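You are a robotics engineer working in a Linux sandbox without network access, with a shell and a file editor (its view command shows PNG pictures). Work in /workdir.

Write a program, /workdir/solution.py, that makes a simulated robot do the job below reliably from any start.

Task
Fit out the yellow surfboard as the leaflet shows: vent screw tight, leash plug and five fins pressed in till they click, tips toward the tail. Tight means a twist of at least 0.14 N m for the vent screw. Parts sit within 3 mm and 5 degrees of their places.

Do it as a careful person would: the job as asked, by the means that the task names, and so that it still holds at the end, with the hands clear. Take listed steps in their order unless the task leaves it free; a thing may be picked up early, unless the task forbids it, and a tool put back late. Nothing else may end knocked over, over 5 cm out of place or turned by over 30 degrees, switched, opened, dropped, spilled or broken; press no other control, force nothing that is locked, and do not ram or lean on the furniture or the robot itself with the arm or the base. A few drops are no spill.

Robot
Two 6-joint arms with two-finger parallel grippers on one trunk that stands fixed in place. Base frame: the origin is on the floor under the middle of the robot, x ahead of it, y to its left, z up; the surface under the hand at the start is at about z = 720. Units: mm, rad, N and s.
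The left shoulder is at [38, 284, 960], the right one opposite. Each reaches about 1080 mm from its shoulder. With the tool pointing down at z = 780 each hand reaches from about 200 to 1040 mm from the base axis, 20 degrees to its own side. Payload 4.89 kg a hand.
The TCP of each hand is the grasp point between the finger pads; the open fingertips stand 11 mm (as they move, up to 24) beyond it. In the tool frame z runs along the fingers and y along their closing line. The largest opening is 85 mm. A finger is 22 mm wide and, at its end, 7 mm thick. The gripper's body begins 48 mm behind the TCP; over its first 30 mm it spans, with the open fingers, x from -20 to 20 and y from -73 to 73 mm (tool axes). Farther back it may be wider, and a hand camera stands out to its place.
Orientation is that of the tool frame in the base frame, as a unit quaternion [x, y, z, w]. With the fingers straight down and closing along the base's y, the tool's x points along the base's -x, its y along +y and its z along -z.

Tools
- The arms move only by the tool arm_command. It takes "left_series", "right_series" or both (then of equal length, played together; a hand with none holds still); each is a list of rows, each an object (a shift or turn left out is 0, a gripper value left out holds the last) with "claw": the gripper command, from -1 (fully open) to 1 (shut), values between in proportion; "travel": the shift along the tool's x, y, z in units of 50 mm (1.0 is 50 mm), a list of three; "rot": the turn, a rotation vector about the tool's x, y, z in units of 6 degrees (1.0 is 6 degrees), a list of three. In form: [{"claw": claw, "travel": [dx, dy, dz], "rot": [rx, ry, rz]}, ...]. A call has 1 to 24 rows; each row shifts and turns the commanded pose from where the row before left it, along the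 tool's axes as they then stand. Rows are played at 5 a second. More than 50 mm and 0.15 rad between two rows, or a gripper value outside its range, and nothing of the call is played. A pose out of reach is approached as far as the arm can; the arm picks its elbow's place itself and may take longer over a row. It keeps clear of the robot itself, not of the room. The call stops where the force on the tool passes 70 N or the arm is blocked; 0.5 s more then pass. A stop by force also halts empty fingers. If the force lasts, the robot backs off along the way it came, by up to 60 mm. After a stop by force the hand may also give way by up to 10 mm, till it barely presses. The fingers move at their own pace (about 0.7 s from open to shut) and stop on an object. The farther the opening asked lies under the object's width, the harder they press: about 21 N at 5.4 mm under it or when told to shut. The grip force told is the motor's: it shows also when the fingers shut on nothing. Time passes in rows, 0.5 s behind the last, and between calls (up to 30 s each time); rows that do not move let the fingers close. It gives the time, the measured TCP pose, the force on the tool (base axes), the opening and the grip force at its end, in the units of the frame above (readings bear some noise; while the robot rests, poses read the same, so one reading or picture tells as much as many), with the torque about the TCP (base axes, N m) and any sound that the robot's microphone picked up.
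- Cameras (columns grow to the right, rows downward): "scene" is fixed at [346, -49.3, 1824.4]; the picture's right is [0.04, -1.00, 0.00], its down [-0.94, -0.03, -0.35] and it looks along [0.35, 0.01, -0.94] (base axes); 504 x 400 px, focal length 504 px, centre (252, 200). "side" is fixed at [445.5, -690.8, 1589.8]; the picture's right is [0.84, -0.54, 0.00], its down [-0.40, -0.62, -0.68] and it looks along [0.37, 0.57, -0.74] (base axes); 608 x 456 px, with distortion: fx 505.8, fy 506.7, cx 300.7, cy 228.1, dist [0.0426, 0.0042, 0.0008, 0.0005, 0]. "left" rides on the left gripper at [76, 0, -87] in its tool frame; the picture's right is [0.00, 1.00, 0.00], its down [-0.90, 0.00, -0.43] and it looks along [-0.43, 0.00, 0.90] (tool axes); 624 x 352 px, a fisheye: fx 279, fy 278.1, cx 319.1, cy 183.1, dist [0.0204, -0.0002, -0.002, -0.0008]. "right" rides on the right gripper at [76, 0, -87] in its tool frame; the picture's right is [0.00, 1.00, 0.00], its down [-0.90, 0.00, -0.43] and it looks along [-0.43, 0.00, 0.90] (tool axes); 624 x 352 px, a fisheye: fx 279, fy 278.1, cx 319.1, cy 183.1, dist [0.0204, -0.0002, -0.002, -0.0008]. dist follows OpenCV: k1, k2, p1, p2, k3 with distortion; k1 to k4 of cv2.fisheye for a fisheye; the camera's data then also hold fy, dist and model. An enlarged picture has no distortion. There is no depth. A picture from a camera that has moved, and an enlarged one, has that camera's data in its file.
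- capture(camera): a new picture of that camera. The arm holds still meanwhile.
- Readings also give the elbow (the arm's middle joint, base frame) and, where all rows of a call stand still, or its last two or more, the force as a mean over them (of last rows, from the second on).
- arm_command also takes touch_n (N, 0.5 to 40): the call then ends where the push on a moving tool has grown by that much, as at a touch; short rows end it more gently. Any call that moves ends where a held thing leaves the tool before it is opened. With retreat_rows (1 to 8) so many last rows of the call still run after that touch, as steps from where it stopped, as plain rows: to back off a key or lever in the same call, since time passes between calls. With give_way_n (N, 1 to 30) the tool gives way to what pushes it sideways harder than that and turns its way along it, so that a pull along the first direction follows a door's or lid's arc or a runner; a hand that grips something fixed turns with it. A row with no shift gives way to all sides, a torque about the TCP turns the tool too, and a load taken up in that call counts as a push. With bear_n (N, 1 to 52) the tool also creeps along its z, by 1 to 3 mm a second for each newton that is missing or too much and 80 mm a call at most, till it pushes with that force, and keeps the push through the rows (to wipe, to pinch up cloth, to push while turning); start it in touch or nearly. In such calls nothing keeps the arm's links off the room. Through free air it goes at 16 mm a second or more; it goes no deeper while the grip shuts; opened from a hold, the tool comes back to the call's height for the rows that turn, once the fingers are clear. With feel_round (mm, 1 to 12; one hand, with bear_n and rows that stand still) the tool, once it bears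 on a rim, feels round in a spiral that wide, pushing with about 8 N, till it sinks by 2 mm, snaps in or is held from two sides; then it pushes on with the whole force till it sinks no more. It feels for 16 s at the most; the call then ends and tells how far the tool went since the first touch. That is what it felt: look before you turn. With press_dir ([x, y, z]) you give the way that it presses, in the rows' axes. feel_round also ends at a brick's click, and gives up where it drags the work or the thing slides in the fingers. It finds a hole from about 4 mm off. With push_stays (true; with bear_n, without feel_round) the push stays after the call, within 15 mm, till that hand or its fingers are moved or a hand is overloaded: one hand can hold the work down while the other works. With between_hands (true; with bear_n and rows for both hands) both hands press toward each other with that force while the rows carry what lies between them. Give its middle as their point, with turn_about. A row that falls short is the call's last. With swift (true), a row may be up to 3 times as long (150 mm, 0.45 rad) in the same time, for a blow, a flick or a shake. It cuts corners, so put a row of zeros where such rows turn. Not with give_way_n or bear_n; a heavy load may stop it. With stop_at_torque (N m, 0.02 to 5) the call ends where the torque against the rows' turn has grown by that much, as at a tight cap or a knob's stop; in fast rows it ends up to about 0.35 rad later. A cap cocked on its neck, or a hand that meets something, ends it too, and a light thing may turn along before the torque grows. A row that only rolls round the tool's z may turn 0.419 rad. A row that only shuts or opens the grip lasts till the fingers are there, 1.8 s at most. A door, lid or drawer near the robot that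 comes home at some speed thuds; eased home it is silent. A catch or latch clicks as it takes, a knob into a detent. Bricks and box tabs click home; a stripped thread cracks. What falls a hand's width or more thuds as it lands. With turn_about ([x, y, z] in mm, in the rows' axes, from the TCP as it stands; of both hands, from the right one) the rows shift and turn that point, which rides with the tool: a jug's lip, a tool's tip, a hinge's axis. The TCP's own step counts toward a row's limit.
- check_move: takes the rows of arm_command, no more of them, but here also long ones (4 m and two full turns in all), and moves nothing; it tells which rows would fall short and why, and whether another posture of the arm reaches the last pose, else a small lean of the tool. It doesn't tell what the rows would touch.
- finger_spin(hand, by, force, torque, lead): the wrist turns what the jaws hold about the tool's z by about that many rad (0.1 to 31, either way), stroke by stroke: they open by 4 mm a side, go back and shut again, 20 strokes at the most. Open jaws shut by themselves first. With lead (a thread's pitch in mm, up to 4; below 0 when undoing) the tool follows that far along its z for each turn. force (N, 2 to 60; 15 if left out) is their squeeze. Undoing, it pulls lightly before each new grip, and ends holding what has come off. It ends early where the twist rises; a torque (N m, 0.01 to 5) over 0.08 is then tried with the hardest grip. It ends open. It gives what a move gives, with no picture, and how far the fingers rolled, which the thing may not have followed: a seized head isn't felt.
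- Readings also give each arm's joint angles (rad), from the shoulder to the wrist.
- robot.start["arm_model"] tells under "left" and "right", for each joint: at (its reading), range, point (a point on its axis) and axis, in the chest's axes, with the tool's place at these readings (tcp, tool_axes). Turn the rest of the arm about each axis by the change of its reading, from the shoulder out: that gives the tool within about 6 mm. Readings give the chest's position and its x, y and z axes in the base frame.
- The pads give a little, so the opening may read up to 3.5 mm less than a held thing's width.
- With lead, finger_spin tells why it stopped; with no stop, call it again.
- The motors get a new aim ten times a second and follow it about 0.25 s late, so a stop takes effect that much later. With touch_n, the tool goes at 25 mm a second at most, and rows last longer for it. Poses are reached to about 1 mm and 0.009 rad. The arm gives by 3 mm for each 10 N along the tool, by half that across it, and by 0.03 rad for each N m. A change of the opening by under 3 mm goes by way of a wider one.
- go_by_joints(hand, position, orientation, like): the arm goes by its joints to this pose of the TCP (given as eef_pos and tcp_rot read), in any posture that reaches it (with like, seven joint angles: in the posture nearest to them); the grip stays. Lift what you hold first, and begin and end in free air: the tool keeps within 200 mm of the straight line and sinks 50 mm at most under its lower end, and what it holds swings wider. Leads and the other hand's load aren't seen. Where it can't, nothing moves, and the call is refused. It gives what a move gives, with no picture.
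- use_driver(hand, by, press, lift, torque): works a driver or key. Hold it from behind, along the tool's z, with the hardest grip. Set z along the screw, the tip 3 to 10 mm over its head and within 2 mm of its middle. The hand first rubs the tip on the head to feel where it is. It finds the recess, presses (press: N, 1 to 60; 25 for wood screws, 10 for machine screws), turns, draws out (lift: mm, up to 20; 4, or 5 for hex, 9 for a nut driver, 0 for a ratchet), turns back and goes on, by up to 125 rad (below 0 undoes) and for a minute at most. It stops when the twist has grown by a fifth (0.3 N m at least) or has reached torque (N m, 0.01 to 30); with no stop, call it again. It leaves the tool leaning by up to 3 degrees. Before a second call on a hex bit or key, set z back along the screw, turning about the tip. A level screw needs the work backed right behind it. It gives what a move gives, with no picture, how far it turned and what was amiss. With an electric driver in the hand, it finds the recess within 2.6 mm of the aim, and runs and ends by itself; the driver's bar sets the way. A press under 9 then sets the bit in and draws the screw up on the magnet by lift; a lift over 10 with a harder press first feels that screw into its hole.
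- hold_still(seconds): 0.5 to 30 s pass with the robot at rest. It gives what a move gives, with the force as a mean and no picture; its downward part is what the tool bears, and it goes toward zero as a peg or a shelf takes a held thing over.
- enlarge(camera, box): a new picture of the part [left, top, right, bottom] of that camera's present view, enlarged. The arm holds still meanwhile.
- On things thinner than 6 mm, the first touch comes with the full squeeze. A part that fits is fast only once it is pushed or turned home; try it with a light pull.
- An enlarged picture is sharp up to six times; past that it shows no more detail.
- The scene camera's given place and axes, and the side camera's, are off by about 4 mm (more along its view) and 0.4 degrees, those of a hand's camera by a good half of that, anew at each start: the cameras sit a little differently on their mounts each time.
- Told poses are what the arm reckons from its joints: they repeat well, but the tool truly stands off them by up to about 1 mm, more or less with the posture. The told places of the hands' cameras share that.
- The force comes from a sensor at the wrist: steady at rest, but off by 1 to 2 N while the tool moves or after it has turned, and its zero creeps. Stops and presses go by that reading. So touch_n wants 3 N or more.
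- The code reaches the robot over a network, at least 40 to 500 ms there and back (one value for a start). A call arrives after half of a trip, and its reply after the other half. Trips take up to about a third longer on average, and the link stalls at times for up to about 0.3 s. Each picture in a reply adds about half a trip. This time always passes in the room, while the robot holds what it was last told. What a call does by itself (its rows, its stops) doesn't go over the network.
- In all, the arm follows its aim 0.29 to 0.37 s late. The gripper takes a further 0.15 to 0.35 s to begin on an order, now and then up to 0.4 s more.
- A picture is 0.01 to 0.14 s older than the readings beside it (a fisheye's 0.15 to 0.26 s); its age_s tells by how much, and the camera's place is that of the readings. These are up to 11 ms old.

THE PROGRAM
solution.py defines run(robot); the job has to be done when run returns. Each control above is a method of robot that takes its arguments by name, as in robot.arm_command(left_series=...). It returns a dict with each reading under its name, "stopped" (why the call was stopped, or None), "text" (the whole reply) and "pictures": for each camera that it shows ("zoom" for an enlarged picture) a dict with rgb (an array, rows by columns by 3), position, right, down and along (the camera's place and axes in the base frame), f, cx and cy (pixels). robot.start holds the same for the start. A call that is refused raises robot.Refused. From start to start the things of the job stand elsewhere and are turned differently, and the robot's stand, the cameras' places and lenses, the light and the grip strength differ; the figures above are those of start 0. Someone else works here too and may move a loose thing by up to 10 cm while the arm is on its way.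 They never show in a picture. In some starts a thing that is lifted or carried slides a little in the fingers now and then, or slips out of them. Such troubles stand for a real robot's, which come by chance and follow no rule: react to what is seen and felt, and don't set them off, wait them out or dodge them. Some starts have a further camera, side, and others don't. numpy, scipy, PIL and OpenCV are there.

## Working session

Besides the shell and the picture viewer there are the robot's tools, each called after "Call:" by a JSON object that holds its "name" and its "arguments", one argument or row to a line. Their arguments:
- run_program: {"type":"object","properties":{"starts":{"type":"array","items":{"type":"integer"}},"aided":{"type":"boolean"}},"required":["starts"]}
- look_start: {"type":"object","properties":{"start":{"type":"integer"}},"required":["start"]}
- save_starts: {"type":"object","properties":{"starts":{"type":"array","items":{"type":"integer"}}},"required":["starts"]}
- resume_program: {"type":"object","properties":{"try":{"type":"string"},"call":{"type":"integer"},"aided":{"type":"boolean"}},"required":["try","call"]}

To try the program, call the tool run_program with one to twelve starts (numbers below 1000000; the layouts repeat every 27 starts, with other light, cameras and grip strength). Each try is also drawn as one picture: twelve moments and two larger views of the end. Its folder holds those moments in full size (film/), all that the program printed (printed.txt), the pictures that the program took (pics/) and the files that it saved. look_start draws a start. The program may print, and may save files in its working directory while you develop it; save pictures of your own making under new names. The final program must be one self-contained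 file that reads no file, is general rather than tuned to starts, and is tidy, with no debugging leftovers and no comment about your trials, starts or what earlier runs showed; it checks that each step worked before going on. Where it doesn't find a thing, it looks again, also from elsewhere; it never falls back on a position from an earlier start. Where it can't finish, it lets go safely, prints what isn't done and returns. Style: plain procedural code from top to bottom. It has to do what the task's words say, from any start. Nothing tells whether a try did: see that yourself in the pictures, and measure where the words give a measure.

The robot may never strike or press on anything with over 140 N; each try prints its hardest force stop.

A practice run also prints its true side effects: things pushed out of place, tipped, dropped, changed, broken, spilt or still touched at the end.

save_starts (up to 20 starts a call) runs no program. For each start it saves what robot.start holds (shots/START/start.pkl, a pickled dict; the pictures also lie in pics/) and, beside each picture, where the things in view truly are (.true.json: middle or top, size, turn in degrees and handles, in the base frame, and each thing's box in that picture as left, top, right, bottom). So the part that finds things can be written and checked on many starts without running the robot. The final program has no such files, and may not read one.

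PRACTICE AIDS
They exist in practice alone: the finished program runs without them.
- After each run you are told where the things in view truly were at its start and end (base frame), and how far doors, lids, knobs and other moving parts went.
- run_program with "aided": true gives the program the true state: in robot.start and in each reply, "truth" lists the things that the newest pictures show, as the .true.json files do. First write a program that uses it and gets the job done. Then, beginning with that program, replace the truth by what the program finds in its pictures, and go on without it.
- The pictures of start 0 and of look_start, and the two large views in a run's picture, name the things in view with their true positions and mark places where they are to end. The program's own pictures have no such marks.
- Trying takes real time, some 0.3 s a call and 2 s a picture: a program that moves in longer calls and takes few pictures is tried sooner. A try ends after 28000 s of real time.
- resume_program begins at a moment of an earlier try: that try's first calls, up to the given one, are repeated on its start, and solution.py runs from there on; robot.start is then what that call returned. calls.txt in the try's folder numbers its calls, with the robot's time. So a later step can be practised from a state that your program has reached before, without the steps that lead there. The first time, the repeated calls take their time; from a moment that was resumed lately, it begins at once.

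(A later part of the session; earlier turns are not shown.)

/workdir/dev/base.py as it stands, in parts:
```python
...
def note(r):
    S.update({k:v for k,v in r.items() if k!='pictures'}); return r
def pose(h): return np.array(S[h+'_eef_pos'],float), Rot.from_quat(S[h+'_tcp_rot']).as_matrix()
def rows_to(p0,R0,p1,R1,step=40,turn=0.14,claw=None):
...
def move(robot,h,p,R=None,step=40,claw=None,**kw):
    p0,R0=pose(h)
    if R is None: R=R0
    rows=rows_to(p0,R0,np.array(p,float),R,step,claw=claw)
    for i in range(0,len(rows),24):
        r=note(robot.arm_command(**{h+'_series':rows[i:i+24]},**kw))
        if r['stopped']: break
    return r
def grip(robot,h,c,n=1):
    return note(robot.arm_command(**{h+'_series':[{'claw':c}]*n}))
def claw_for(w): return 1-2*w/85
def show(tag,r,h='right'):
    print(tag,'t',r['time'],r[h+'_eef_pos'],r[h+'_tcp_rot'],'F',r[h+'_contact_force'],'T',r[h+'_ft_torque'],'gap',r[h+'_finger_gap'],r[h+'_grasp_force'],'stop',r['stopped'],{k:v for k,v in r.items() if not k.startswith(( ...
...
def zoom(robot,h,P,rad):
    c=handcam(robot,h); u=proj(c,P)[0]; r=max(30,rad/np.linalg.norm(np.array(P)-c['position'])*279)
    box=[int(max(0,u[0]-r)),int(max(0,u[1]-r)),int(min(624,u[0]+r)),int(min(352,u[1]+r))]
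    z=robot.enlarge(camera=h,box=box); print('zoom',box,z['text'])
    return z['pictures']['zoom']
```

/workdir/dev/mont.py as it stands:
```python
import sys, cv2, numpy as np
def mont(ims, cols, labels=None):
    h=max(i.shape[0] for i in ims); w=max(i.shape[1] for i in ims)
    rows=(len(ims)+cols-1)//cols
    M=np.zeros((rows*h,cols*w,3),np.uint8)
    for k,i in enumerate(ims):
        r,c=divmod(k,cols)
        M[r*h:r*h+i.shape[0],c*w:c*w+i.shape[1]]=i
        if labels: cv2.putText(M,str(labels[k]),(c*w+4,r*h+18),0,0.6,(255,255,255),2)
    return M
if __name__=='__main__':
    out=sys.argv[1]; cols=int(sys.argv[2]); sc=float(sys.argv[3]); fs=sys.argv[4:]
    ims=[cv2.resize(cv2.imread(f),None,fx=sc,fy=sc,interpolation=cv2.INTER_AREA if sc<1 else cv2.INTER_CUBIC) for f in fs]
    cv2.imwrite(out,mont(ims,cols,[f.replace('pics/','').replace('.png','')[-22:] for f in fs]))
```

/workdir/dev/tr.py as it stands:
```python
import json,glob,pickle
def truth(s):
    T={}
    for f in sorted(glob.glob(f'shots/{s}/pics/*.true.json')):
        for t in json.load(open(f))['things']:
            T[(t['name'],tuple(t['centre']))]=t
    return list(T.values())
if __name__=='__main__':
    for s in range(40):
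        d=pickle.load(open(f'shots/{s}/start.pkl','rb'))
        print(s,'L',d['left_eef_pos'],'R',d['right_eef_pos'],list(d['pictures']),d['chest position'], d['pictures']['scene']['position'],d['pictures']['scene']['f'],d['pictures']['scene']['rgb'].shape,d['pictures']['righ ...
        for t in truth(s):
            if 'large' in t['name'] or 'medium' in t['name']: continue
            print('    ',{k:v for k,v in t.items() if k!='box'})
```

View /workdir/dev/m1.png

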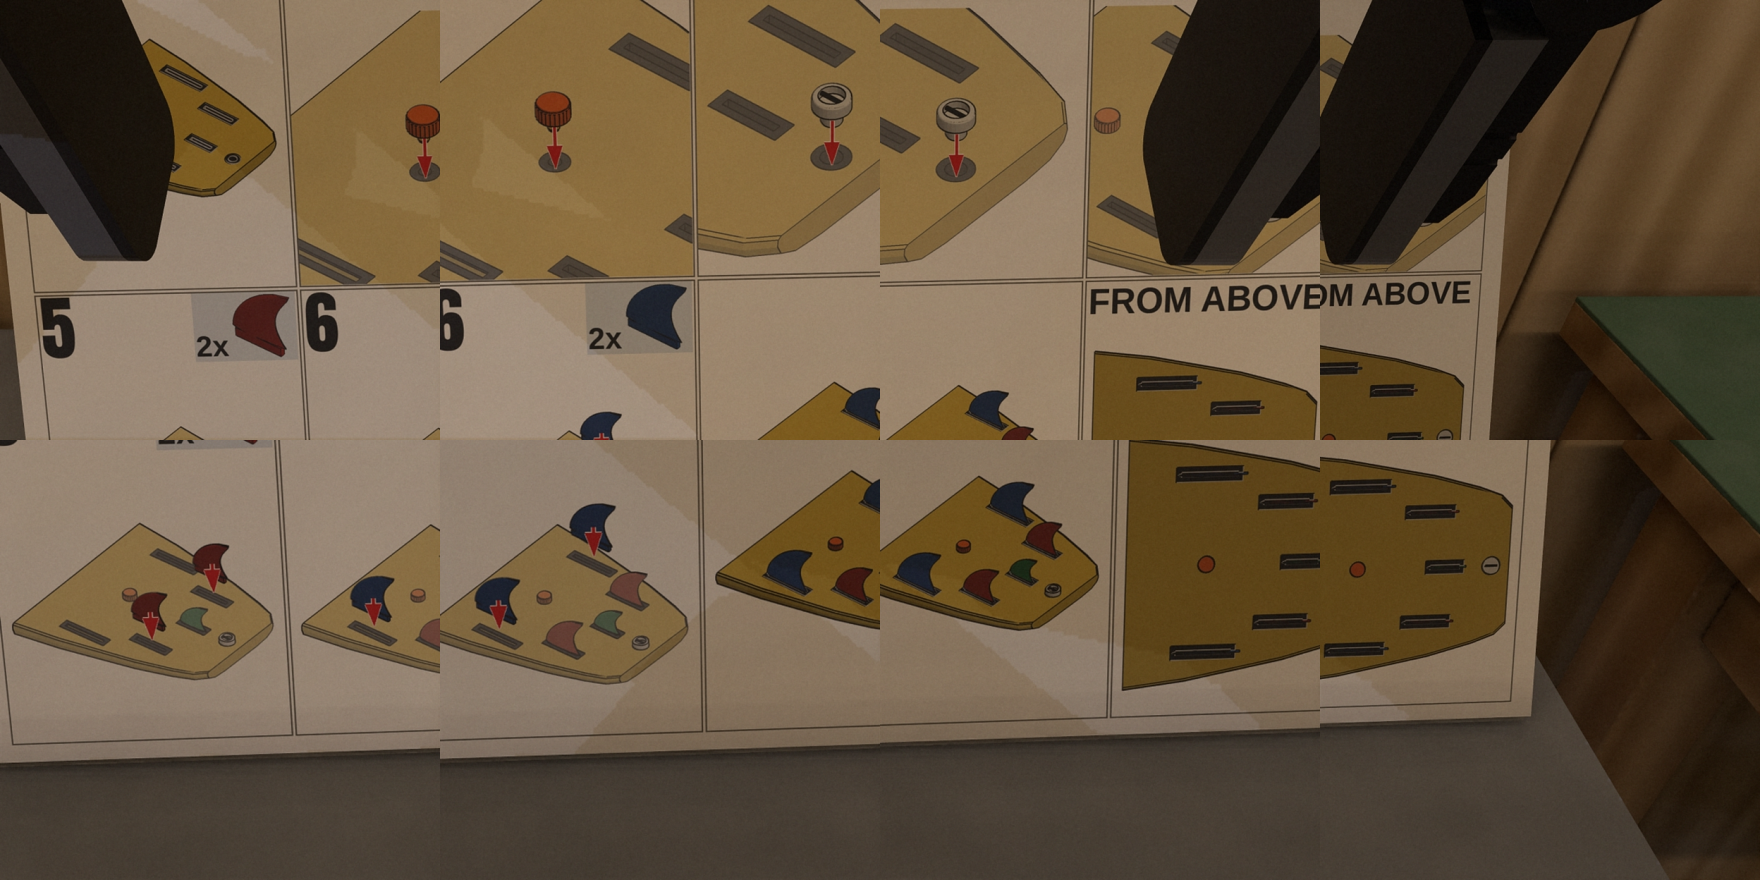

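View /workdir/dev/m2.png

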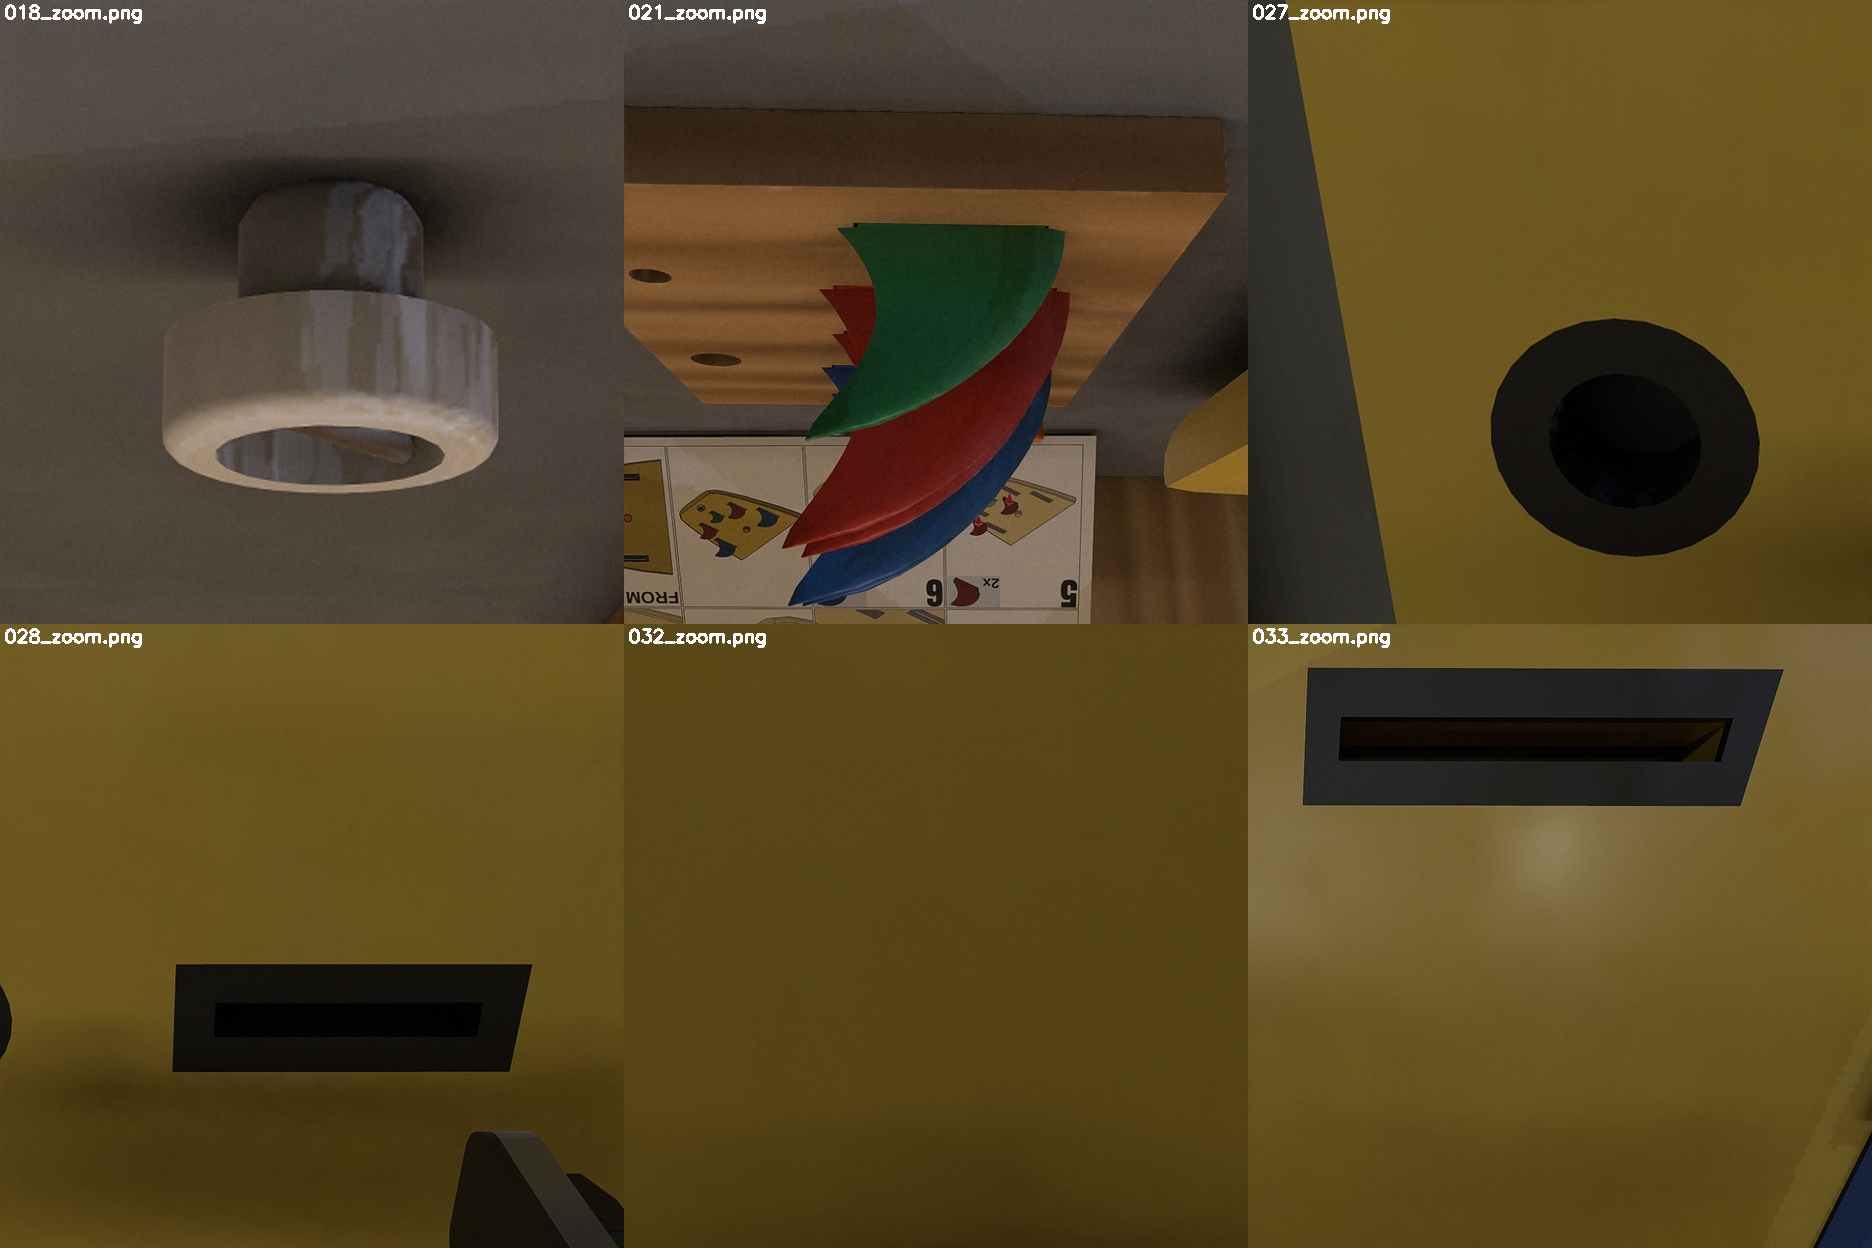

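```bash
cd /workdir; cat > dev/vis.py <<'E'
import numpy as np, cv2, json, pickle, glob
def load(path):
    c=json.load(open(path.replace('.png','.json')))
    c={k:(np.array(v,float) if isinstance(v,list) else v) for k,v in c.items()}
    c['rgb']=cv2.imread(path)[:,:,::-1].copy(); return c
def proj(cam,P):
    P=np.array(P,float)-cam['position']
    x,y,z=P@cam['right'],P@cam['down'],P@cam['along']
    if cam.get('model')=='fisheye':
        r=np.hypot(x,y); th=np.arctan2(r,z); k=cam['dist']
        s=th*(1+k[0]*th**2+k[1]*th**4+k[2]*th**6+k[3]*th**8)/np.maximum(r,1e-9)
        x,y=x*s,y*s
    else:
        x,y=x/z,y/z
        if cam.get('model')=='radial':
            k1,k2,p1,p2,k3=cam['dist']; r2=x*x+y*y; s=1+k1*r2+k2*r2**2+k3*r2**3
            x,y=x*s+2*p1*x*y+p2*(r2+2*x*x),y*s+p1*(r2+2*y*y)+2*p2*x*y
    return np.stack([cam['cx']+cam['f']*x,cam['cy']+cam.get('fy',cam['f'])*y],-1)
def plane(cam,o,ex,ey,xs,ys):
    X,Y=np.meshgrid(xs,ys); P=np.array(o,float)+X[...,None]*np.array(ex,float)+Y[...,None]*np.array(ey,float)
    u=proj(cam,P).astype(np.float32)
    return cv2.remap(cam['rgb'],u[...,0],u[...,1],cv2.INTER_LINEAR)
def top(cam,z,x0,x1,y0,y1,res):
    return plane(cam,[0,0,z],[1,0,0],[0,1,0],np.arange(x0,x1,res),np.arange(y0,y1,res))
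E
cat > dev/t1.py <<'E'
from vis import *
for f in ['005_start0/pics/000_left','005_start0/pics/026_left','005_start0/pics/030_left','005_start0/pics/027_zoom','005_start0/pics/028_zoom','005_start0/pics/033_zoom','004_start0/pics/016_scene']:
    c=load('/workdir/runs/'+f+'.png'); print(f)
    res=.25
    I=top(c,782,580,950,-80,350,res).astype(float)
    y=(I[...,0]+I[...,1])/2-I[...,2]
    m=(y<0.5*np.median(y[y>25])).astype(np.uint8)
    n,l,st,ce=cv2.connectedComponentsWithStats(m)
    for i in range(1,n):
        a=st[i,4]*res*res
        if 300<a<4000:
            pts=np.argwhere(l==i)[:,::-1].astype(np.float32)
            w,v=np.linalg.eigh(np.cov(pts.T))
            print('   c %.1f %.1f  area %.0f  dims %.1f %.1f dia %.1f ang %.2f'%(580+ce[i,0]*res,-80+ce[i,1]*res,a,*(np.sqrt(12*w)*res),2*np.sqrt(a/np.pi),np.degrees(np.arctan2(v[1,1],v[0,1]))%180))
E
cd dev; python3 t1.py
```

```text
005_start0/pics/000_left
   c 779.4 -17.2  area 778  dims 27.2 27.3 dia 31.5 ang 84.49
   c 779.1 65.9  area 1589  dims 23.4 67.6 dia 45.0 ang 90.14
   c 681.3 95.9  area 2083  dims 23.5 88.3 dia 51.5 ang 90.11
   c 876.8 96.1  area 1954  dims 22.3 87.1 dia 49.9 ang 90.15
   c 634.5 220.9  area 2517  dims 23.7 106.1 dia 56.6 ang 90.02
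   c 923.0 220.5  area 2317  dims 22.0 104.7 dia 54.3 ang 90.04
   c 778.7 220.8  area 440  dims 20.4 20.6 dia 23.7 ang 159.13
   c 780.1 347.2  area 1787  dims 6.2 354.6 dia 47.7 ang 179.75
005_start0/pics/026_left
   c 780.0 -16.0  area 828  dims 28.1 28.2 dia 32.5 ang 31.98
   c 779.9 66.8  area 1637  dims 23.9 68.3 dia 45.7 ang 90.23
   c 681.9 96.8  area 2123  dims 24.0 88.5 dia 52.0 ang 90.02
   c 779.5 221.0  area 459  dims 20.9 21.0 dia 24.2 ang 126.78
005_start0/pics/030_left
   c 779.0 -74.5  area 320  dims 12.0 27.4 dia 20.2 ang 174.24
   c 780.0 -16.7  area 804  dims 27.7 27.7 dia 32.0 ang 74.20
   c 779.8 66.8  area 1616  dims 23.5 68.6 dia 45.4 ang 90.14
   c 681.8 96.7  area 2155  dims 24.2 89.1 dia 52.4 ang 90.05
   c 779.7 221.7  area 475  dims 21.2 21.4 dia 24.6 ang 172.75
005_start0/pics/027_zoom
   c 780.4 -15.7  area 844  dims 28.4 28.4 dia 32.8 ang 136.94
005_start0/pics/028_zoom
   c 780.2 67.2  area 1662  dims 24.2 68.6 dia 46.0 ang 90.18
005_start0/pics/033_zoom
   c 635.0 222.2  area 2586  dims 24.2 106.8 dia 57.4 ang 89.99
004_start0/pics/016_scene
   c 680.5 95.6  area 2064  dims 23.4 88.0 dia 51.3 ang 90.61
   c 632.7 220.1  area 2475  dims 23.3 106.6 dia 56.1 ang 90.31
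   c 746.3 348.0  area 1373  dims 3.9 360.6 dia 41.8 ang 0.17
```

```bash
cd /workdir; cat > dev/t2.py <<'E'
from vis import *
from mont import mont
from tr import truth
import os
os.chdir('/workdir')
PAT=np.array([[0,0],[83,0],[113,98],[113,-98],[238,145],[238,-145],[238,0]],float)
out={}; ims=[]
for s in range(27):
    d=pickle.load(open(f'shots/{s}/start.pkl','rb'))
    pts=[]
    for cn in ('scene','side','left'):
        c=d['pictures'][cn]
        I=top(c,782,500,1150,-300,500,1.)
        hsv=cv2.cvtColor(I,cv2.COLOR_RGB2HSV)
        y=((hsv[...,0]>18)&(hsv[...,0]<32)&(hsv[...,1]>140)&(hsv[...,2]>60)).astype(np.uint8)
        n,l,st,ce=cv2.connectedComponentsWithStats(1-y)
        pts+=[ce[i]+[500,-300] for i in range(1,n) if 200<st[i,4]<3500]
    pts=np.array(pts); best=None
    for a in np.radians(np.arange(60,120,1.)):
        R=np.array([[np.cos(a),-np.sin(a)],[np.sin(a),np.cos(a)]]); Q=PAT@R.T
        for p in pts:
            for q in Q:
                D=np.linalg.norm(pts[:,None]-(Q+p-q),axis=2).min(1); sc=np.exp(-D**2/50).sum()
                if best is None or sc>best[0]: best=(sc,p-q,np.degrees(a))
    out[s]=(best[1],best[2]); print(s,best[1].round(),best[2].round(),round(best[0],1))
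    I=top(d['pictures']['scene'],725,450,1250,-500,350,2.)
    ims.append(np.ascontiguousarray(I.transpose(1,0,2)[::-1,::-1,::-1]))
pickle.dump(out,open('dev/boards.pkl','wb'))
E
cd dev; python3 t2.py
```

```text
0 [779. -17.] 90.0 16.5
1 [783.  84.] 91.0 8.0
2 [776.  32.] 90.0 16.7
3 [781.  81.] 90.0 10.2
4 [783.  27.] 90.0 9.9
5 [733. 131.] 90.0 9.5
6 [729.  79.] 89.0 9.5
7 [830.  34.] 90.0 9.8
8 [782.  32.] 90.0 14.5
9 [828. -19.] 90.0 16.1
10 [722.  30.] 89.0 6.7
11 [776.  31.] 90.0 10.6
12 [787. -67.] 91.0 11.2
13 [778. -17.] 90.0 12.7
14 [776.  30.] 90.0 14.6
15 [730.  82.] 90.0 8.7
16 [729.  82.] 90.0 11.3
17 [779.  27.] 90.0 12.0
18 [782.  31.] 90.0 12.6
19 [779. -13.] 90.0 10.3
20 [832. -15.] 90.0 13.8
21 [778. -64.] 90.0 13.1
22 [785. 134.] 90.0 9.6
23 [779.  87.] 90.0 16.2
24 [784.  81.] 91.0 12.8
25 [773.  79.] 89.0 6.9
26 [730.  81.] 90.0 11.6
```

```bash
cd /workdir
cat > dev/kin.py <<'E'
import numpy as np
from scipy.spatial.transform import Rotation as Rot
DOWN=np.array([[-1.,0,0],[0,1,0],[0,0,-1]])
def Rz(a): return Rot.from_euler('z',a,degrees=True).as_matrix()
def Ry(a): return Rot.from_euler('y',a,degrees=True).as_matrix()
def Rx(a): return Rot.from_euler('x',a,degrees=True).as_matrix()
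def stretch(h,p,R):
    s=1 if h=='left' else -1
    W=np.array(p)-242*R[:,2]-np.array([60,420*s,960]); r=np.hypot(W[0],W[1])
    a=np.arctan2(W[1],W[0])+s*np.arcsin(134/r)
    f=np.array([np.cos(a),np.sin(a),0]); l=np.array([-np.sin(a),np.cos(a),0])
    a5=np.cross(R[:,2],l); a5/=np.linalg.norm(a5)
    w=W-100*a5
    return np.hypot(w@f,w[2])
if __name__=='__main__':
    import pickle,os
    from tr import truth
    os.chdir('/workdir')
    B=pickle.load(open('dev/boards.pkl','rb'))
    print(stretch('right',[910.5,-145,948.2],DOWN))
    for s in range(27):
        b=np.round((B[s][0]-[780,-17])/50)*50+[780,-17]
        T=[t for t in truth(s) if t['name'].endswith(' fin')]; T.sort(key=lambda t:t['centre'][0])
        line=f'{s:2d} {b} '
        for k,(u,v) in zip((0,1,2,3,4),((83,0),(113,-98),(113,98),(238,-145),(238,145))):
            best=[]
            for j in ([0],[1,2],[1,2],[3,4],[3,4])[k]:
              t=T[j]; c=np.array(t['centre'])+[0,0,15]; q=np.array([b[0]+v,b[1]+u,c[2]+40]); bb=None
              for h in('left','right'):
                for a in sorted(range(-60,61,5),key=abs):
                    G=Rx(a)@Rz(90)@DOWN
                    m=max(stretch(h,c+[0,0,20],Rz(t['yaw']+90)@G),stretch(h,q+[0,0,20],G))
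                    sc=(max(m,800),abs(a))
                    if bb is None or sc<bb[0]: bb=(sc,h[0],a,m)
              best.append(f'{bb[1]}{bb[2]}'+(f'!{bb[3]:.0f}' if bb[3]>800 else ''))
            line+=' | '+'/'.join(best).ljust(17 if k else 4)
        print(line)
E
cd dev; python3 kin.py
```

```text
816.8602714134803
 0 [780. -17.]  | l0   | l0/l0             | l0/l0             | r0/r0             | l-20/l-40        
 1 [780.  83.]  | l0   | l0/l0             | l0/l0             | l0/l-15           | l0/l-15          
 2 [780.  33.]  | l0   | l0/l0             | l0/l0             | l-5/r5            | l-5/l-30         
 3 [780.  83.]  | l0   | l0/l0             | l0/l0             | l-5/r15           | l-5/l-30         
 4 [780.  33.]  | l0   | l0/r0             | l0/l-20           | r5/r30            | l-60!804/l-60!852
 5 [730. 133.]  | l0   | l0/l0             | l0/l0             | l0/l-20           | l0/l-20          
 6 [730.  83.]  | l0   | l0/r0             | l0/l-20           | r5/r10            | l-60!803/l-60!852
 7 [830.  33.]  | l0   | l0/r0             | l-10/l-20         | r15/r15           | l-45!812/l-60!830
 8 [780.  33.]  | l0   | l0/l0             | l0/l0             | l0/l-5            | l0/l-5           
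 9 [830. -17.]  | l0   | r0/r0             | l-20/l-20         | r0/r0             | l-55!809/l-55!809
10 [730.  33.]  | l0   | l0/r0             | l0/l-10           | r0/r0             | l-55/l-60!845    
11 [780.  33.]  | l0   | l0/l0             | l0/l0             | l-5/r5            | l-5/l-15         
12 [780. -67.]  | r0   | r0/r0             | l-10/l-20         | r0/r0             | l-30/l-40        
13 [780. -17.]  | l0   | r0/r0             | l-10/l-25         | r0/r0             | l-45/l-60!832    
14 [780.  33.]  | l0   | l0/l0             | l0/l0             | l0/l0             | l0/l0            
15 [730.  83.]  | l0   | l0/l0             | l0/l0             | l0/r5             | l0/l-20          
16 [730.  83.]  | l0   | l0/r0             | l0/l-10           | r5/r5             | l-50/l-60!844    
17 [780.  33.]  | l0   | l0/l0             | l0/l0             | l0/r5             | l0/l-15          
18 [780.  33.]  | l0   | r0/r0             | l-25/r50          | r5/r15            | l-55!888/r60!897 
19 [780. -17.]  | l0   | l0/r0             | l0/l-10           | r0/r0             | l-30/l-60!803    
20 [830. -17.]  | l0   | r0/r0             | l-20/l-30         | r0/r0             | l-55!809/l-60!847
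21 [780. -67.]  | r0   | r0/r0             | r25/r25           | r0/r45!804        | r60!845/r60!845  
22 [780. 133.]  | l0   | l0/l0             | l0/l0             | l-5/l-15          | l-5/l-15         
23 [780.  83.]  | l0   | l0/l0             | l0/l0             | l0/l0             | l0/l0            
24 [780.  83.]  | l0   | l0/l0             | l0/l0             | l0/l0             | l0/l0            
25 [780.  83.]  | l0   | l0/l0             | l0/l0             | l-15/r15          | l-15/l-60!803    
26 [730.  83.]  | l0   | l0/l0             | l0/l0             | l0/l0             | l0/l0            
```

```bash
cd /workdir; cat >> dev/base.py <<'E'
def look_pose(eye,target,up=(0,0,1)):
    "tool pose with the camera at eye looking at target, camera on top of the hand"
    eye=np.array(eye,float); a=np.array(target,float)-eye; a/=np.linalg.norm(a)
    r=np.cross(np.array(up,float),a); r/=np.linalg.norm(r); d=np.cross(a,r)
    C=np.array([[0,1,0],[-.9035,0,-.4286],[-.4286,0,.9035]]).T
    R=np.stack([r,d,a],1)@C.T
    return eye-R@np.array([76,0,-87.]),R
def steps(robot,h,d,n,tag,**kw):
    for i in range(n):
        p,R=pose(h)
        r=note(robot.arm_command(**{h+'_series':[{'travel':(R.T@np.array(d,float)/50).tolist()},{},{}]},**kw)); show(tag,r,h)
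        if abs(r[h+'_contact_force'][2])>45: break
    return r
def tr(r,name): 
    print([ {k:v for k,v in t.items() if k in('centre','yaw','tilt')} for t in r.get('truth',[]) if t['name']==name])
E
cat > dev/e3.py <<'E'
def run(robot):
    note(robot.start)
    p,R=look_pose([600,200,930],[780,-17,790])
    R=R; print(p,R)
    r=move(robot,'left',[650,230,930],Rz(-50)@DOWN@Ry(-25)); show('L',r,'left')
    r=move(robot,'right',[637,-351,850],DOWN,claw=claw_for(55))
    r=move(robot,'right',[637,-351,757],DOWN); show('at',r)
    r=grip(robot,'right',1); show('grip',r)
    r=move(robot,'right',[637,-351,900],DOWN,step=25); show('up',r)
    r=move(robot,'right',[780,-16.7,900],DOWN,step=25); show('over',r)
    r=move(robot,'right',[780,-16.7,830],DOWN,step=25); show('over',r)
    r=move(robot,'right',[780,-16.7,823],DOWN,step=3); show('over',r)
    zoom(robot,'left',[780,-17,800],50)
    zoom(robot,'right',[780,-17,800],30)
    r=steps(robot,'right',[0,0,-2],20,'in')
    zoom(robot,'left',[780,-17,800],50)
    r=robot.capture(camera='left'); tr(r,'leash plug')
    r=steps(robot,'right',[0,0,2],7,'out')
    r=grip(robot,'right',claw_for(55)); show('open',r)
    r=move(robot,'right',[780,-16.7,900],DOWN,step=25); show('over',r)
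    G=Rz(90)@DOWN
    r=move(robot,'right',[640,-165,900],Rz(-2)@G,claw=claw_for(25)); show('fin',r)
    r=move(robot,'right',[640,-165,785],Rz(-2)@G,step=10,touch_n=8); show('fin',r)
    robot.capture(camera='right')
    r=grip(robot,'right',1); show('grip',r)
    r=steps(robot,'right',[0,0,4],5,'out')
    r=move(robot,'right',[640,-165,900],Rz(-2)@G,step=25); show('fin',r)
    r=move(robot,'left',[560,230,900],Rz(-35)@DOWN@Ry(-40)); show('L',r,'left')
    r=move(robot,'right',[780,66,900],G,step=25); show('fin',r)
    r=move(robot,'right',[780,66,845],G,step=25); show('fin',r)
    r=robot.capture(camera='left'); tr(r,'small fin')
    zoom(robot,'left',[780,66,810],70)
    robot.capture(camera='right')
    zoom(robot,'right',[780,66,790],40)
E
cat dev/base.py dev/e3.py > solution.py
```

```text
(no output)
```

Call:
{"name": "run_program", "arguments": {
  "starts": [0],
  "aided": true
}}

```text
start 0: the program ran to its end; ended at 106 s after 58 calls; force stops 0; side effects: fin centre is still touched; picture: runs/006_start0/film.png
truly, at the start (base frame, mm): large fin middle [840.0, -178.0, 786.0], turned -92.0 degrees; large fin middle [790.0, -177.0, 786.0], turned -92.0 degrees; medium fin middle [740.0, -175.0, 777.0], turned -92.0 degrees; medium fin middle [690.0, -174.0, 777.0], turned -92.0 degrees; small fin middle [640.0, -171.0, 765.0], turned -92.0 degrees; leash plug middle [637.0, -351.0, 732.0], turned -138.0 degrees; vent screw middle [946.0, -121.0, 732.0], turned 180.0 degrees; fin holder middle [740.0, -196.0, 731.0], turned -92.0 degrees
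truly, at the end (base frame, mm): large fin middle [840.0, -178.0, 786.0], turned -92.0 degrees; large fin middle [790.0, -177.0, 786.0], turned -92.0 degrees; medium fin middle [740.0, -175.0, 777.0], turned -92.0 degrees; medium fin middle [690.0, -174.0, 777.0], turned -92.0 degrees; small fin middle [780.0, 59.0, 825.0], turned -89.0 degrees; leash plug middle [687.0, -313.0, 732.0], turned 31.0 degrees; vent screw middle [946.0, -121.0, 732.0], turned 180.0 degrees; fin holder middle [740.0, -196.0, 731.0], turned -92.0 degrees
 0.0] F [-7.1, -3.7, 28.6] T [-0.08, 0.3, 0.02] gap 0.0 16.8 stop None {}
out t 65.5 [780.6, -16.9, 805.8] [0.0, 1.0, -0.003, 0.0] F [-5.8, -3.1, 24.9] T [-0.07, 0.31, 0.0] gap 0.0 17.2 stop None {}
out t 67.2 [780.6, -16.9, 805.8] [0.0, 1.0, -0.003, 0.0] F [-5.3, -2.5, 21.1] T [-0.07, 0.21, 0.03] gap 0.0 16.7 stop None {}
out t 68.9 [780.6, -16.9, 805.8] [0.0, 1.0, -0.003, 0.0] F [-3.9, -2.2, 17.4] T [-0.04, 0.22, 0.02] gap 0.0 16.7 stop None {}
open t 71.2 [781.2, -17.1, 805.0] [0.0, 1.0, -0.003, -0.001] F [0.2, 0.2, 0.0] T [-0.03, 0.02, 0.0] gap 55.1 0.0 stop None {}
over t 73.2 [778.8, -17.0, 892.3] [0.0, 1.0, 0.002, 0.004] F [0.1, 0.0, -0.1] T [0.01, 0.0, -0.02] gap 55.1 0.2 stop None {}
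fin t 76.5 [640.1, -165.0, 900.2] [-0.693, 0.721, 0.002, 0.001] F [3.8, 1.9, -1.1] T [-0.24, 0.58, 0.03] gap 25.2 0.1 stop None {}
fin t 82.2 [640.1, -165.5, 784.8] [-0.696, 0.718, -0.001, -0.004] F [0.2, 0.1, -0.1] T [-0.02, 0.0, 0.01] gap 25.2 0.1 stop None {}
grip t 84.7 [640.1, -165.5, 784.9] [-0.696, 0.718, -0.001, -0.004] F [0.2, -0.3, -0.3] T [0.03, 0.01, 0.0] gap 6.3 20.3 stop None {}
out t 86.4 [639.9, -165.5, 789.1] [-0.696, 0.718, -0.001, -0.004] F [0.4, 0.2, -0.2] T [-0.05, 0.05, 0.0] gap 6.3 20.4 stop None {}
out t 88.2 [639.9, -165.6, 793.2] [-0.696, 0.718, -0.001, -0.004] F [-0.1, -0.1, -1.0] T [-0.01, -0.02, -0.02] gap 6.3 20.1 stop None {}
out t 90.0 [640.0, -165.4, 797.0] [-0.696, 0.718, -0.001, -0.004] F [0.2, -0.4, -1.1] T [0.04, 0.01, -0.02] gap 6.3 20.4 stop None {}
out t 91.8 [639.9, -165.6, 800.9] [-0.696, 0.718, -0.001, -0.004] F [-0.1, 0.2, -0.6] T [-0.05, -0.02, -0.02] gap 6.3 20.4 stop None {}
out t 93.5 [639.7, -164.2, 804.9] [-0.696, 0.718, -0.001, -0.004] F [-0.2, -0.1, -0.5] T [0.0, -0.05, -0.01] gap 6.3 20.4 stop None {}
fin t 95.4 [639.8, -166.2, 899.9] [-0.696, 0.718, 0.001, 0.001] F [0.3, -0.2, -1.0] T [0.0, 0.04, -0.02] gap 6.3 19.3 stop None {}
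L t 97.3 [560.3, 230.0, 899.8] [0.283, 0.897, -0.102, 0.325] F [1.4, 2.6, 3.3] T [-0.08, 0.32, -0.24] gap 85.1 0.0 stop None {}
fin t 100.8 [781.1, 66.0, 899.9] [-0.705, 0.709, -0.001, 0.001] F [-0.2, -0.3, -0.6] T [0.03, -0.03, 0.0] gap 6.3 20.2 stop None {}
fin t 102.5 [779.1, 65.5, 845.1] [0.708, -0.706, 0.001, -0.001] F [-0.1, 0.0, -0.3] T [-0.01, -0.02, 0.02] gap 6.3 20.3 stop None {}
[{'centre': [780.0, 59.0, 825.0], 'yaw': -89.0, 'tilt': 0}]
zoom [264, 179, 361, 276] 6.12 times; it has an f, cx and cy of its own
zoom [247, 127, 386, 266] 4.27 times; it has an f, cx and cy of its own
```

```bash
cd /workdir; cut -c1-170 runs/006_start0/printed.txt | head -38 | tail -35; cd runs/006_start0/pics; ls *.png | tr '\n' ' '; python3 /workdir/dev/mont.py /workdir/dev/m1.png 2 0.9 $(ls *.png | tail -4)
```

```text
L t 2.6 [649.8, 230.1, 930.1] [0.412, 0.885, -0.09, 0.198] F [2.3, 1.6, 2.4] T [-0.07, 0.32, -0.18] gap 85.1 0.1 stop None {}
at t 6.7 [638.1, -351.1, 756.5] [-0.001, 1.0, -0.001, -0.001] F [-0.2, 0.3, 0.3] T [-0.04, -0.05, 0.01] gap 55.1 0.1 stop None {}
grip t 9.3 [637.9, -351.2, 756.5] [-0.001, 1.0, -0.001, 0.0] F [0.3, 0.5, 0.4] T [-0.06, 0.03, 0.0] gap 31.4 20.9 stop None {}
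up t 11.7 [636.7, -351.2, 900.4] [0.004, 1.0, 0.004, 0.001] F [0.0, 0.1, -0.1] T [-0.02, 0.0, -0.01] gap 0.0 17.0 stop None {}
over t 12.8 [637.0, -351.1, 900.6] [0.004, 1.0, 0.004, 0.001] F [0.1, -0.2, 0.1] T [0.02, 0.03, -0.01] gap 0.0 17.3 stop stopped in row 1 (right hand): the held thing lef
over t 17.0 [779.4, -17.2, 829.2] [0.0, 1.0, 0.001, -0.002] F [0.7, 0.2, -0.1] T [-0.02, 0.06, -0.01] gap 0.0 16.7 stop None {}
over t 18.7 [780.3, -16.4, 823.0] [0.0, 1.0, -0.003, -0.001] F [0.1, 0.0, -0.2] T [-0.01, 0.01, -0.01] gap 0.0 17.2 stop None {}
zoom [245, 219, 311, 285] 8.34 times; it has an f, cx and cy of its own
zoom [254, 164, 379, 289] 4.68 times; it has an f, cx and cy of its own
in t 22.0 [780.5, -16.3, 820.9] [0.0, 1.0, -0.003, 0.0] F [0.1, -0.2, 0.2] T [0.03, 0.01, 0.0] gap 0.0 17.2 stop None {}
in t 23.8 [780.5, -16.2, 818.9] [0.0, 1.0, -0.003, -0.001] F [0.3, -0.2, 0.3] T [0.03, 0.04, 0.01] gap 0.0 17.3 stop None {}
in t 25.6 [780.6, -17.1, 817.1] [0.0, 1.0, -0.003, 0.0] F [0.1, -0.5, 0.0] T [0.08, 0.02, 0.0] gap 0.0 17.1 stop None {}
in t 27.3 [780.6, -17.0, 815.0] [0.0, 1.0, -0.003, -0.001] F [-0.1, -0.2, 0.1] T [0.03, -0.03, 0.01] gap 0.0 17.3 stop None {}
in t 29.0 [780.5, -16.9, 813.0] [0.0, 1.0, -0.003, -0.001] F [0.4, 0.1, 0.3] T [0.0, 0.04, 0.02] gap 0.0 16.9 stop None {}
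in t 30.7 [780.3, -17.0, 811.2] [0.0, 1.0, -0.003, -0.001] F [0.0, 0.1, 0.0] T [-0.01, -0.03, -0.01] gap 0.0 17.0 stop None {}
in t 32.4 [780.5, -16.9, 809.1] [0.0, 1.0, -0.003, 0.0] F [0.1, -0.1, 0.4] T [0.02, 0.03, 0.01] gap 0.0 17.1 stop None {}
in t 34.1 [780.3, -16.9, 807.1] [0.0, 1.0, -0.003, 0.0] F [0.3, 0.0, 0.1] T [-0.01, 0.04, 0.0] gap 0.0 17.1 stop None {}
in t 35.9 [780.6, -17.0, 805.9] [0.0, 1.0, -0.003, 0.0] F [0.3, 0.5, 0.7] T [-0.05, 0.04, 0.02] gap 0.0 17.4 stop None {}
in t 37.6 [780.6, -17.0, 805.8] [0.0, 1.0, -0.003, 0.0] F [-0.3, -0.2, 4.1] T [-0.02, 0.1, 0.03] gap 0.0 16.9 stop None {}
in t 39.3 [780.6, -17.0, 805.8] [0.0, 1.0, -0.003, 0.0] F [-1.6, -0.8, 8.0] T [-0.02, 0.07, 0.03] gap 0.0 17.5 stop None {}
in t 41.1 [780.6, -17.0, 805.8] [0.0, 1.0, -0.003, 0.0] F [-2.7, -1.0, 11.4] T [-0.07, 0.11, 0.02] gap 0.0 16.6 stop None {}
in t 42.9 [780.6, -17.0, 805.8] [0.0, 1.0, -0.003, 0.0] F [-3.6, -1.6, 15.2] T [-0.07, 0.15, 0.02] gap 0.0 17.2 stop None {}
in t 44.6 [780.6, -17.0, 805.8] [0.0, 1.0, -0.003, 0.0] F [-4.6, -1.9, 19.4] T [-0.11, 0.21, 0.02] gap 0.0 16.7 stop None {}
in t 46.4 [780.6, -17.0, 805.8] [0.0, 1.0, -0.003, 0.0] F [-5.4, -2.8, 22.5] T [-0.07, 0.26, 0.01] gap 0.0 16.7 stop None {}
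in t 48.1 [780.6, -17.0, 805.8] [0.0, 1.0, -0.003, 0.0] F [-6.6, -3.0, 26.1] T [-0.12, 0.28, 0.02] gap 0.0 17.1 stop None {}
in t 49.9 [780.6, -17.0, 805.8] [0.0, 1.0, -0.003, 0.0] F [-7.9, -3.6, 29.8] T [-0.12, 0.27, 0.0] gap 0.0 17.1 stop None {}
in t 51.7 [780.6, -17.0, 805.8] [0.0, 1.0, -0.003, 0.0] F [-8.5, -4.2, 33.7] T [-0.12, 0.37, 0.03] gap 0.0 16.8 stop None {}
in t 53.5 [780.6, -17.0, 805.8] [0.0, 1.0, -0.003, 0.0] F [-9.5, -4.7, 37.5] T [-0.12, 0.41, 0.0] gap 0.0 17.1 stop None {}
in t 55.2 [780.6, -17.0, 805.8] [0.0, 1.0, -0.003, 0.0] F [-10.6, -5.3, 41.3] T [-0.13, 0.42, -0.01] gap 0.0 16.7 stop None {}
zoom [245, 219, 311, 285] 8.34 times; it has an f, cx and cy of its own
[{'centre': [687.0, -313.0, 732.0], 'yaw': 31.0, 'tilt': 180}]
out t 58.5 [780.6, -17.0, 805.8] [0.0, 1.0, -0.003, 0.0] F [-10.1, -4.9, 39.4] T [-0.14, 0.42, 0.01] gap 0.0 16.7 stop None {}
out t 60.3 [780.6, -17.0, 805.8] [0.0, 1.0, -0.003, 0.0] F [-9.3, -4.5, 35.4] T [-0.13, 0.35, 0.0] gap 0.0 16.8 stop None {}
out t 62.0 [780.6, -17.0, 805.8] [0.0, 1.0, -0.003, 0.0] F [-8.1, -4.4, 31.9] T [-0.06, 0.33, 0.02] gap 0.0 17.5 stop None {}
out t 63.7 [780.6, -16.9, 805.8] [0.0, 1.0, -0.003, 0.0] F [-7.1, -3.7, 28.6] T [-0.08, 0.3, 0.02] gap 0.0 16.8 stop None {}
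000_left.png 000_right.png 000_scene.png 000_side.png 012_zoom.png 013_zoom.png 041_zoom.png 042_left.png 059_right.png 073_left.png 074_zoom.png 075_right.png 076_zoom.png 
```

View /workdir/dev/m1.png

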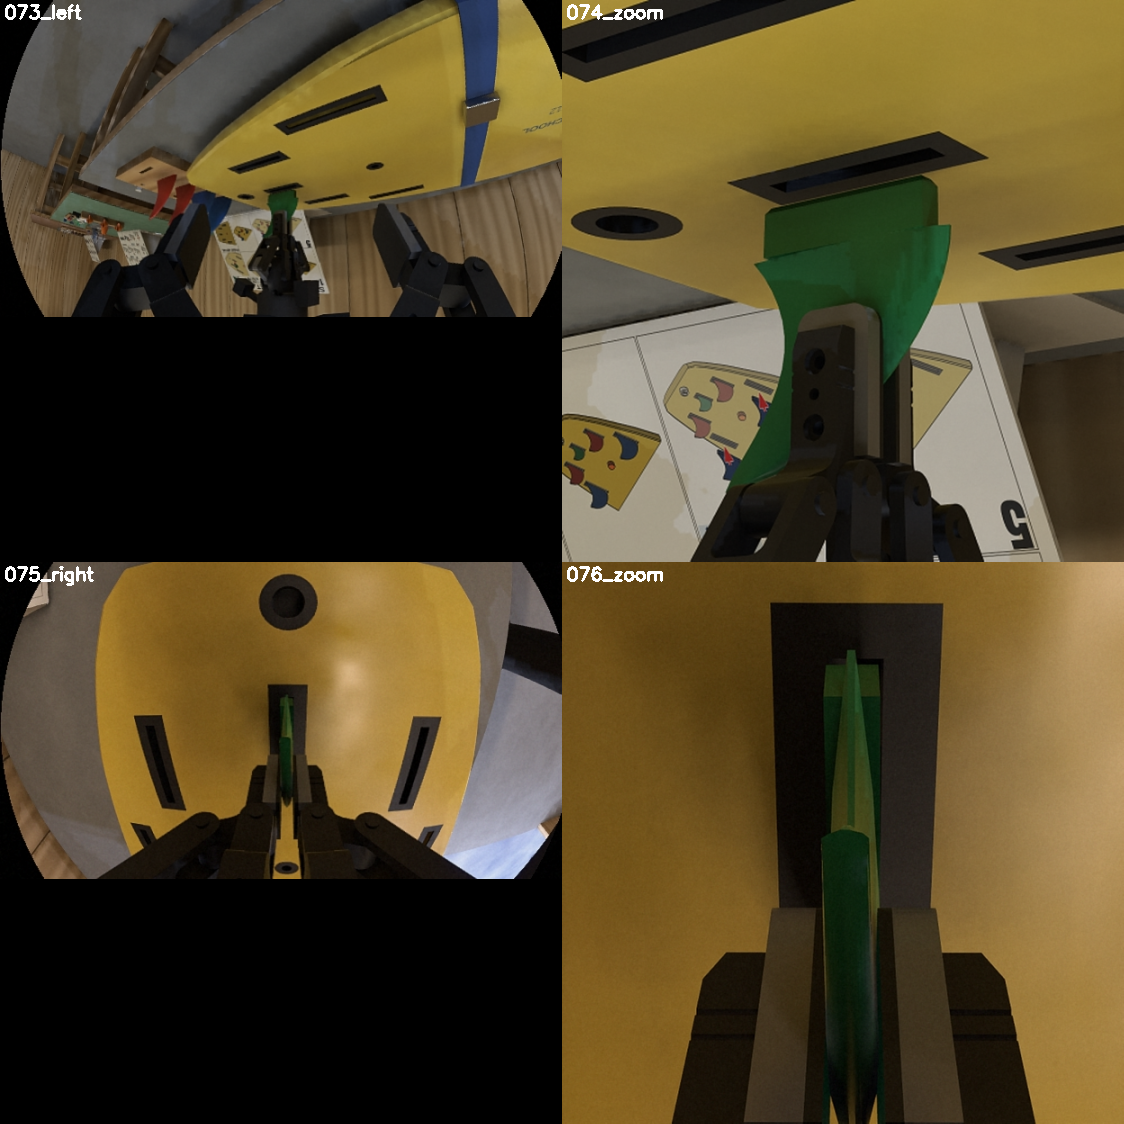

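```bash
cd /workdir; cat >> dev/base.py <<'E'
CMD={}
def cmd(h):
    if h not in CMD: CMD[h]=pose(h)
    return CMD[h]
def play(robot,h,rows,**kw):
    p,R=cmd(h)
    r=note(robot.arm_command(**{h+'_series':rows},**kw))
    for row in rows:
        p=p+R@np.array(row.get('travel',[0,0,0]))*50; R=R@Rot.from_rotvec(np.array(row.get('rot',[0,0,0]))*6,degrees=True).as_matrix()
    CMD[h]=(p,R)
    if r['stopped'] or 'bear_n' in kw or 'give_way_n' in kw: CMD[h]=pose(h)
    return r
def move(robot,h,p,R=None,step=40,claw=None,**kw):
    p0,R0=cmd(h)
    if R is None: R=R0
    rows=rows_to(p0,R0,np.array(p,float),R,step,claw=claw)
    for i in range(0,len(rows),24):
        r=play(robot,h,rows[i:i+24],**kw)
        if r['stopped']: break
    return r
def settle(robot,h,p,R,n=3,verbose=False):
    p=np.array(p,float)
    for i in range(n):
        pm,Rm=pose(h); e=p-pm; w=Rot.from_matrix(R@Rm.T).as_rotvec()
        if verbose: print('  err',e.round(1),np.degrees(w).round(2))
        if np.linalg.norm(e)<.25 and np.linalg.norm(w)<.004: break
        pc,Rc=cmd(h)
        move(robot,h,pc+e,Rot.from_rotvec(w).as_matrix()@Rc)
def steps(robot,h,d,n,tag,lim=45,**kw):
    for i in range(n):
        p,R=cmd(h)
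        r=play(robot,h,[{'travel':(R.T@np.array(d,float)/50).tolist()},{},{}],**kw); show(tag,r,h)
        if abs(r[h+'_contact_force'][2])>lim: break
    return r
def show(tag,r,h='right'):
    print(tag,r['time'],r[h+'_eef_pos'],'F',r[h+'_contact_force'],'T',r[h+'_ft_torque'],'gap',r[h+'_finger_gap'],r[h+'_grasp_force'],[l[:230] for l in r['text'].split('\n') if not l.startswith(('left_','right_','chest','time','left joints','right joints'))])
E
cat > dev/e4.py <<'E'
def run(robot):
    note(robot.start)
    r=move(robot,'left',[560,230,900],Rz(-35)@DOWN@Ry(-40)); show('L',r,'left')
    r=move(robot,'right',[637,-351,850],DOWN,claw=claw_for(55))
    r=move(robot,'right',[637,-351,756],DOWN); show('at',r)
    settle(robot,'right',[637,-351,756],DOWN,6,True)
    r=grip(robot,'right',1); show('grip',r)
    r=move(robot,'right',[637,-351,900],DOWN,step=25); show('up',r)
    r=move(robot,'right',[780,-16.7,900],DOWN,step=25); show('over',r)
    if r['right_finger_gap']>20:
        r=move(robot,'right',[780,-16.7,830],DOWN,step=25); show('over',r)
        r=move(robot,'right',[780,-16.7,821],DOWN,step=3); show('over',r)
        settle(robot,'right',[780,-16.7,821],DOWN,6,True)
        zoom(robot,'left',[780,-17,800],50)
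        r=steps(robot,'right',[0,0,-2],20,'in')
        zoom(robot,'left',[780,-17,800],50)
        r=robot.capture(camera='left'); tr(r,'leash plug')
    r=grip(robot,'right',claw_for(55)); show('open',r)
    r=move(robot,'right',[780,-16.7,900],DOWN,step=25); show('over',r)
    G=Rz(90)@DOWN
    r=move(robot,'right',[640,-165,900],Rz(-2)@G,claw=claw_for(25)); show('fin',r)
    r=move(robot,'right',[640,-165,785],Rz(-2)@G,step=10,touch_n=8); show('fin',r)
    settle(robot,'right',[640,-165,785],Rz(-2)@G,6,True)
    r=grip(robot,'right',1); show('grip',r)
    r=move(robot,'right',[640,-165,900],Rz(-2)@G,step=15); show('fin',r)
    r=move(robot,'right',[780,66.8,900],G,step=25); show('fin',r)
    r=move(robot,'right',[780,66.8,842],G,step=25); show('fin',r)
    settle(robot,'right',[780,66.8,842],G,6,True)
    r=robot.capture(camera='left'); tr(r,'small fin')
    zoom(robot,'left',[780,66,810],70)
    zoom(robot,'right',[780,66,790],40)
    r=steps(robot,'right',[0,0,-2],24,'in')
    r=robot.capture(camera='left'); tr(r,'small fin')
    zoom(robot,'left',[780,66,810],70)
    r=grip(robot,'right',claw_for(30)); show('open',r)
    r=move(robot,'right',[780,66.8,900],G,step=25); show('fin',r)
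E
cat dev/base.py dev/e4.py > solution.py
```

```text
(no output)
```

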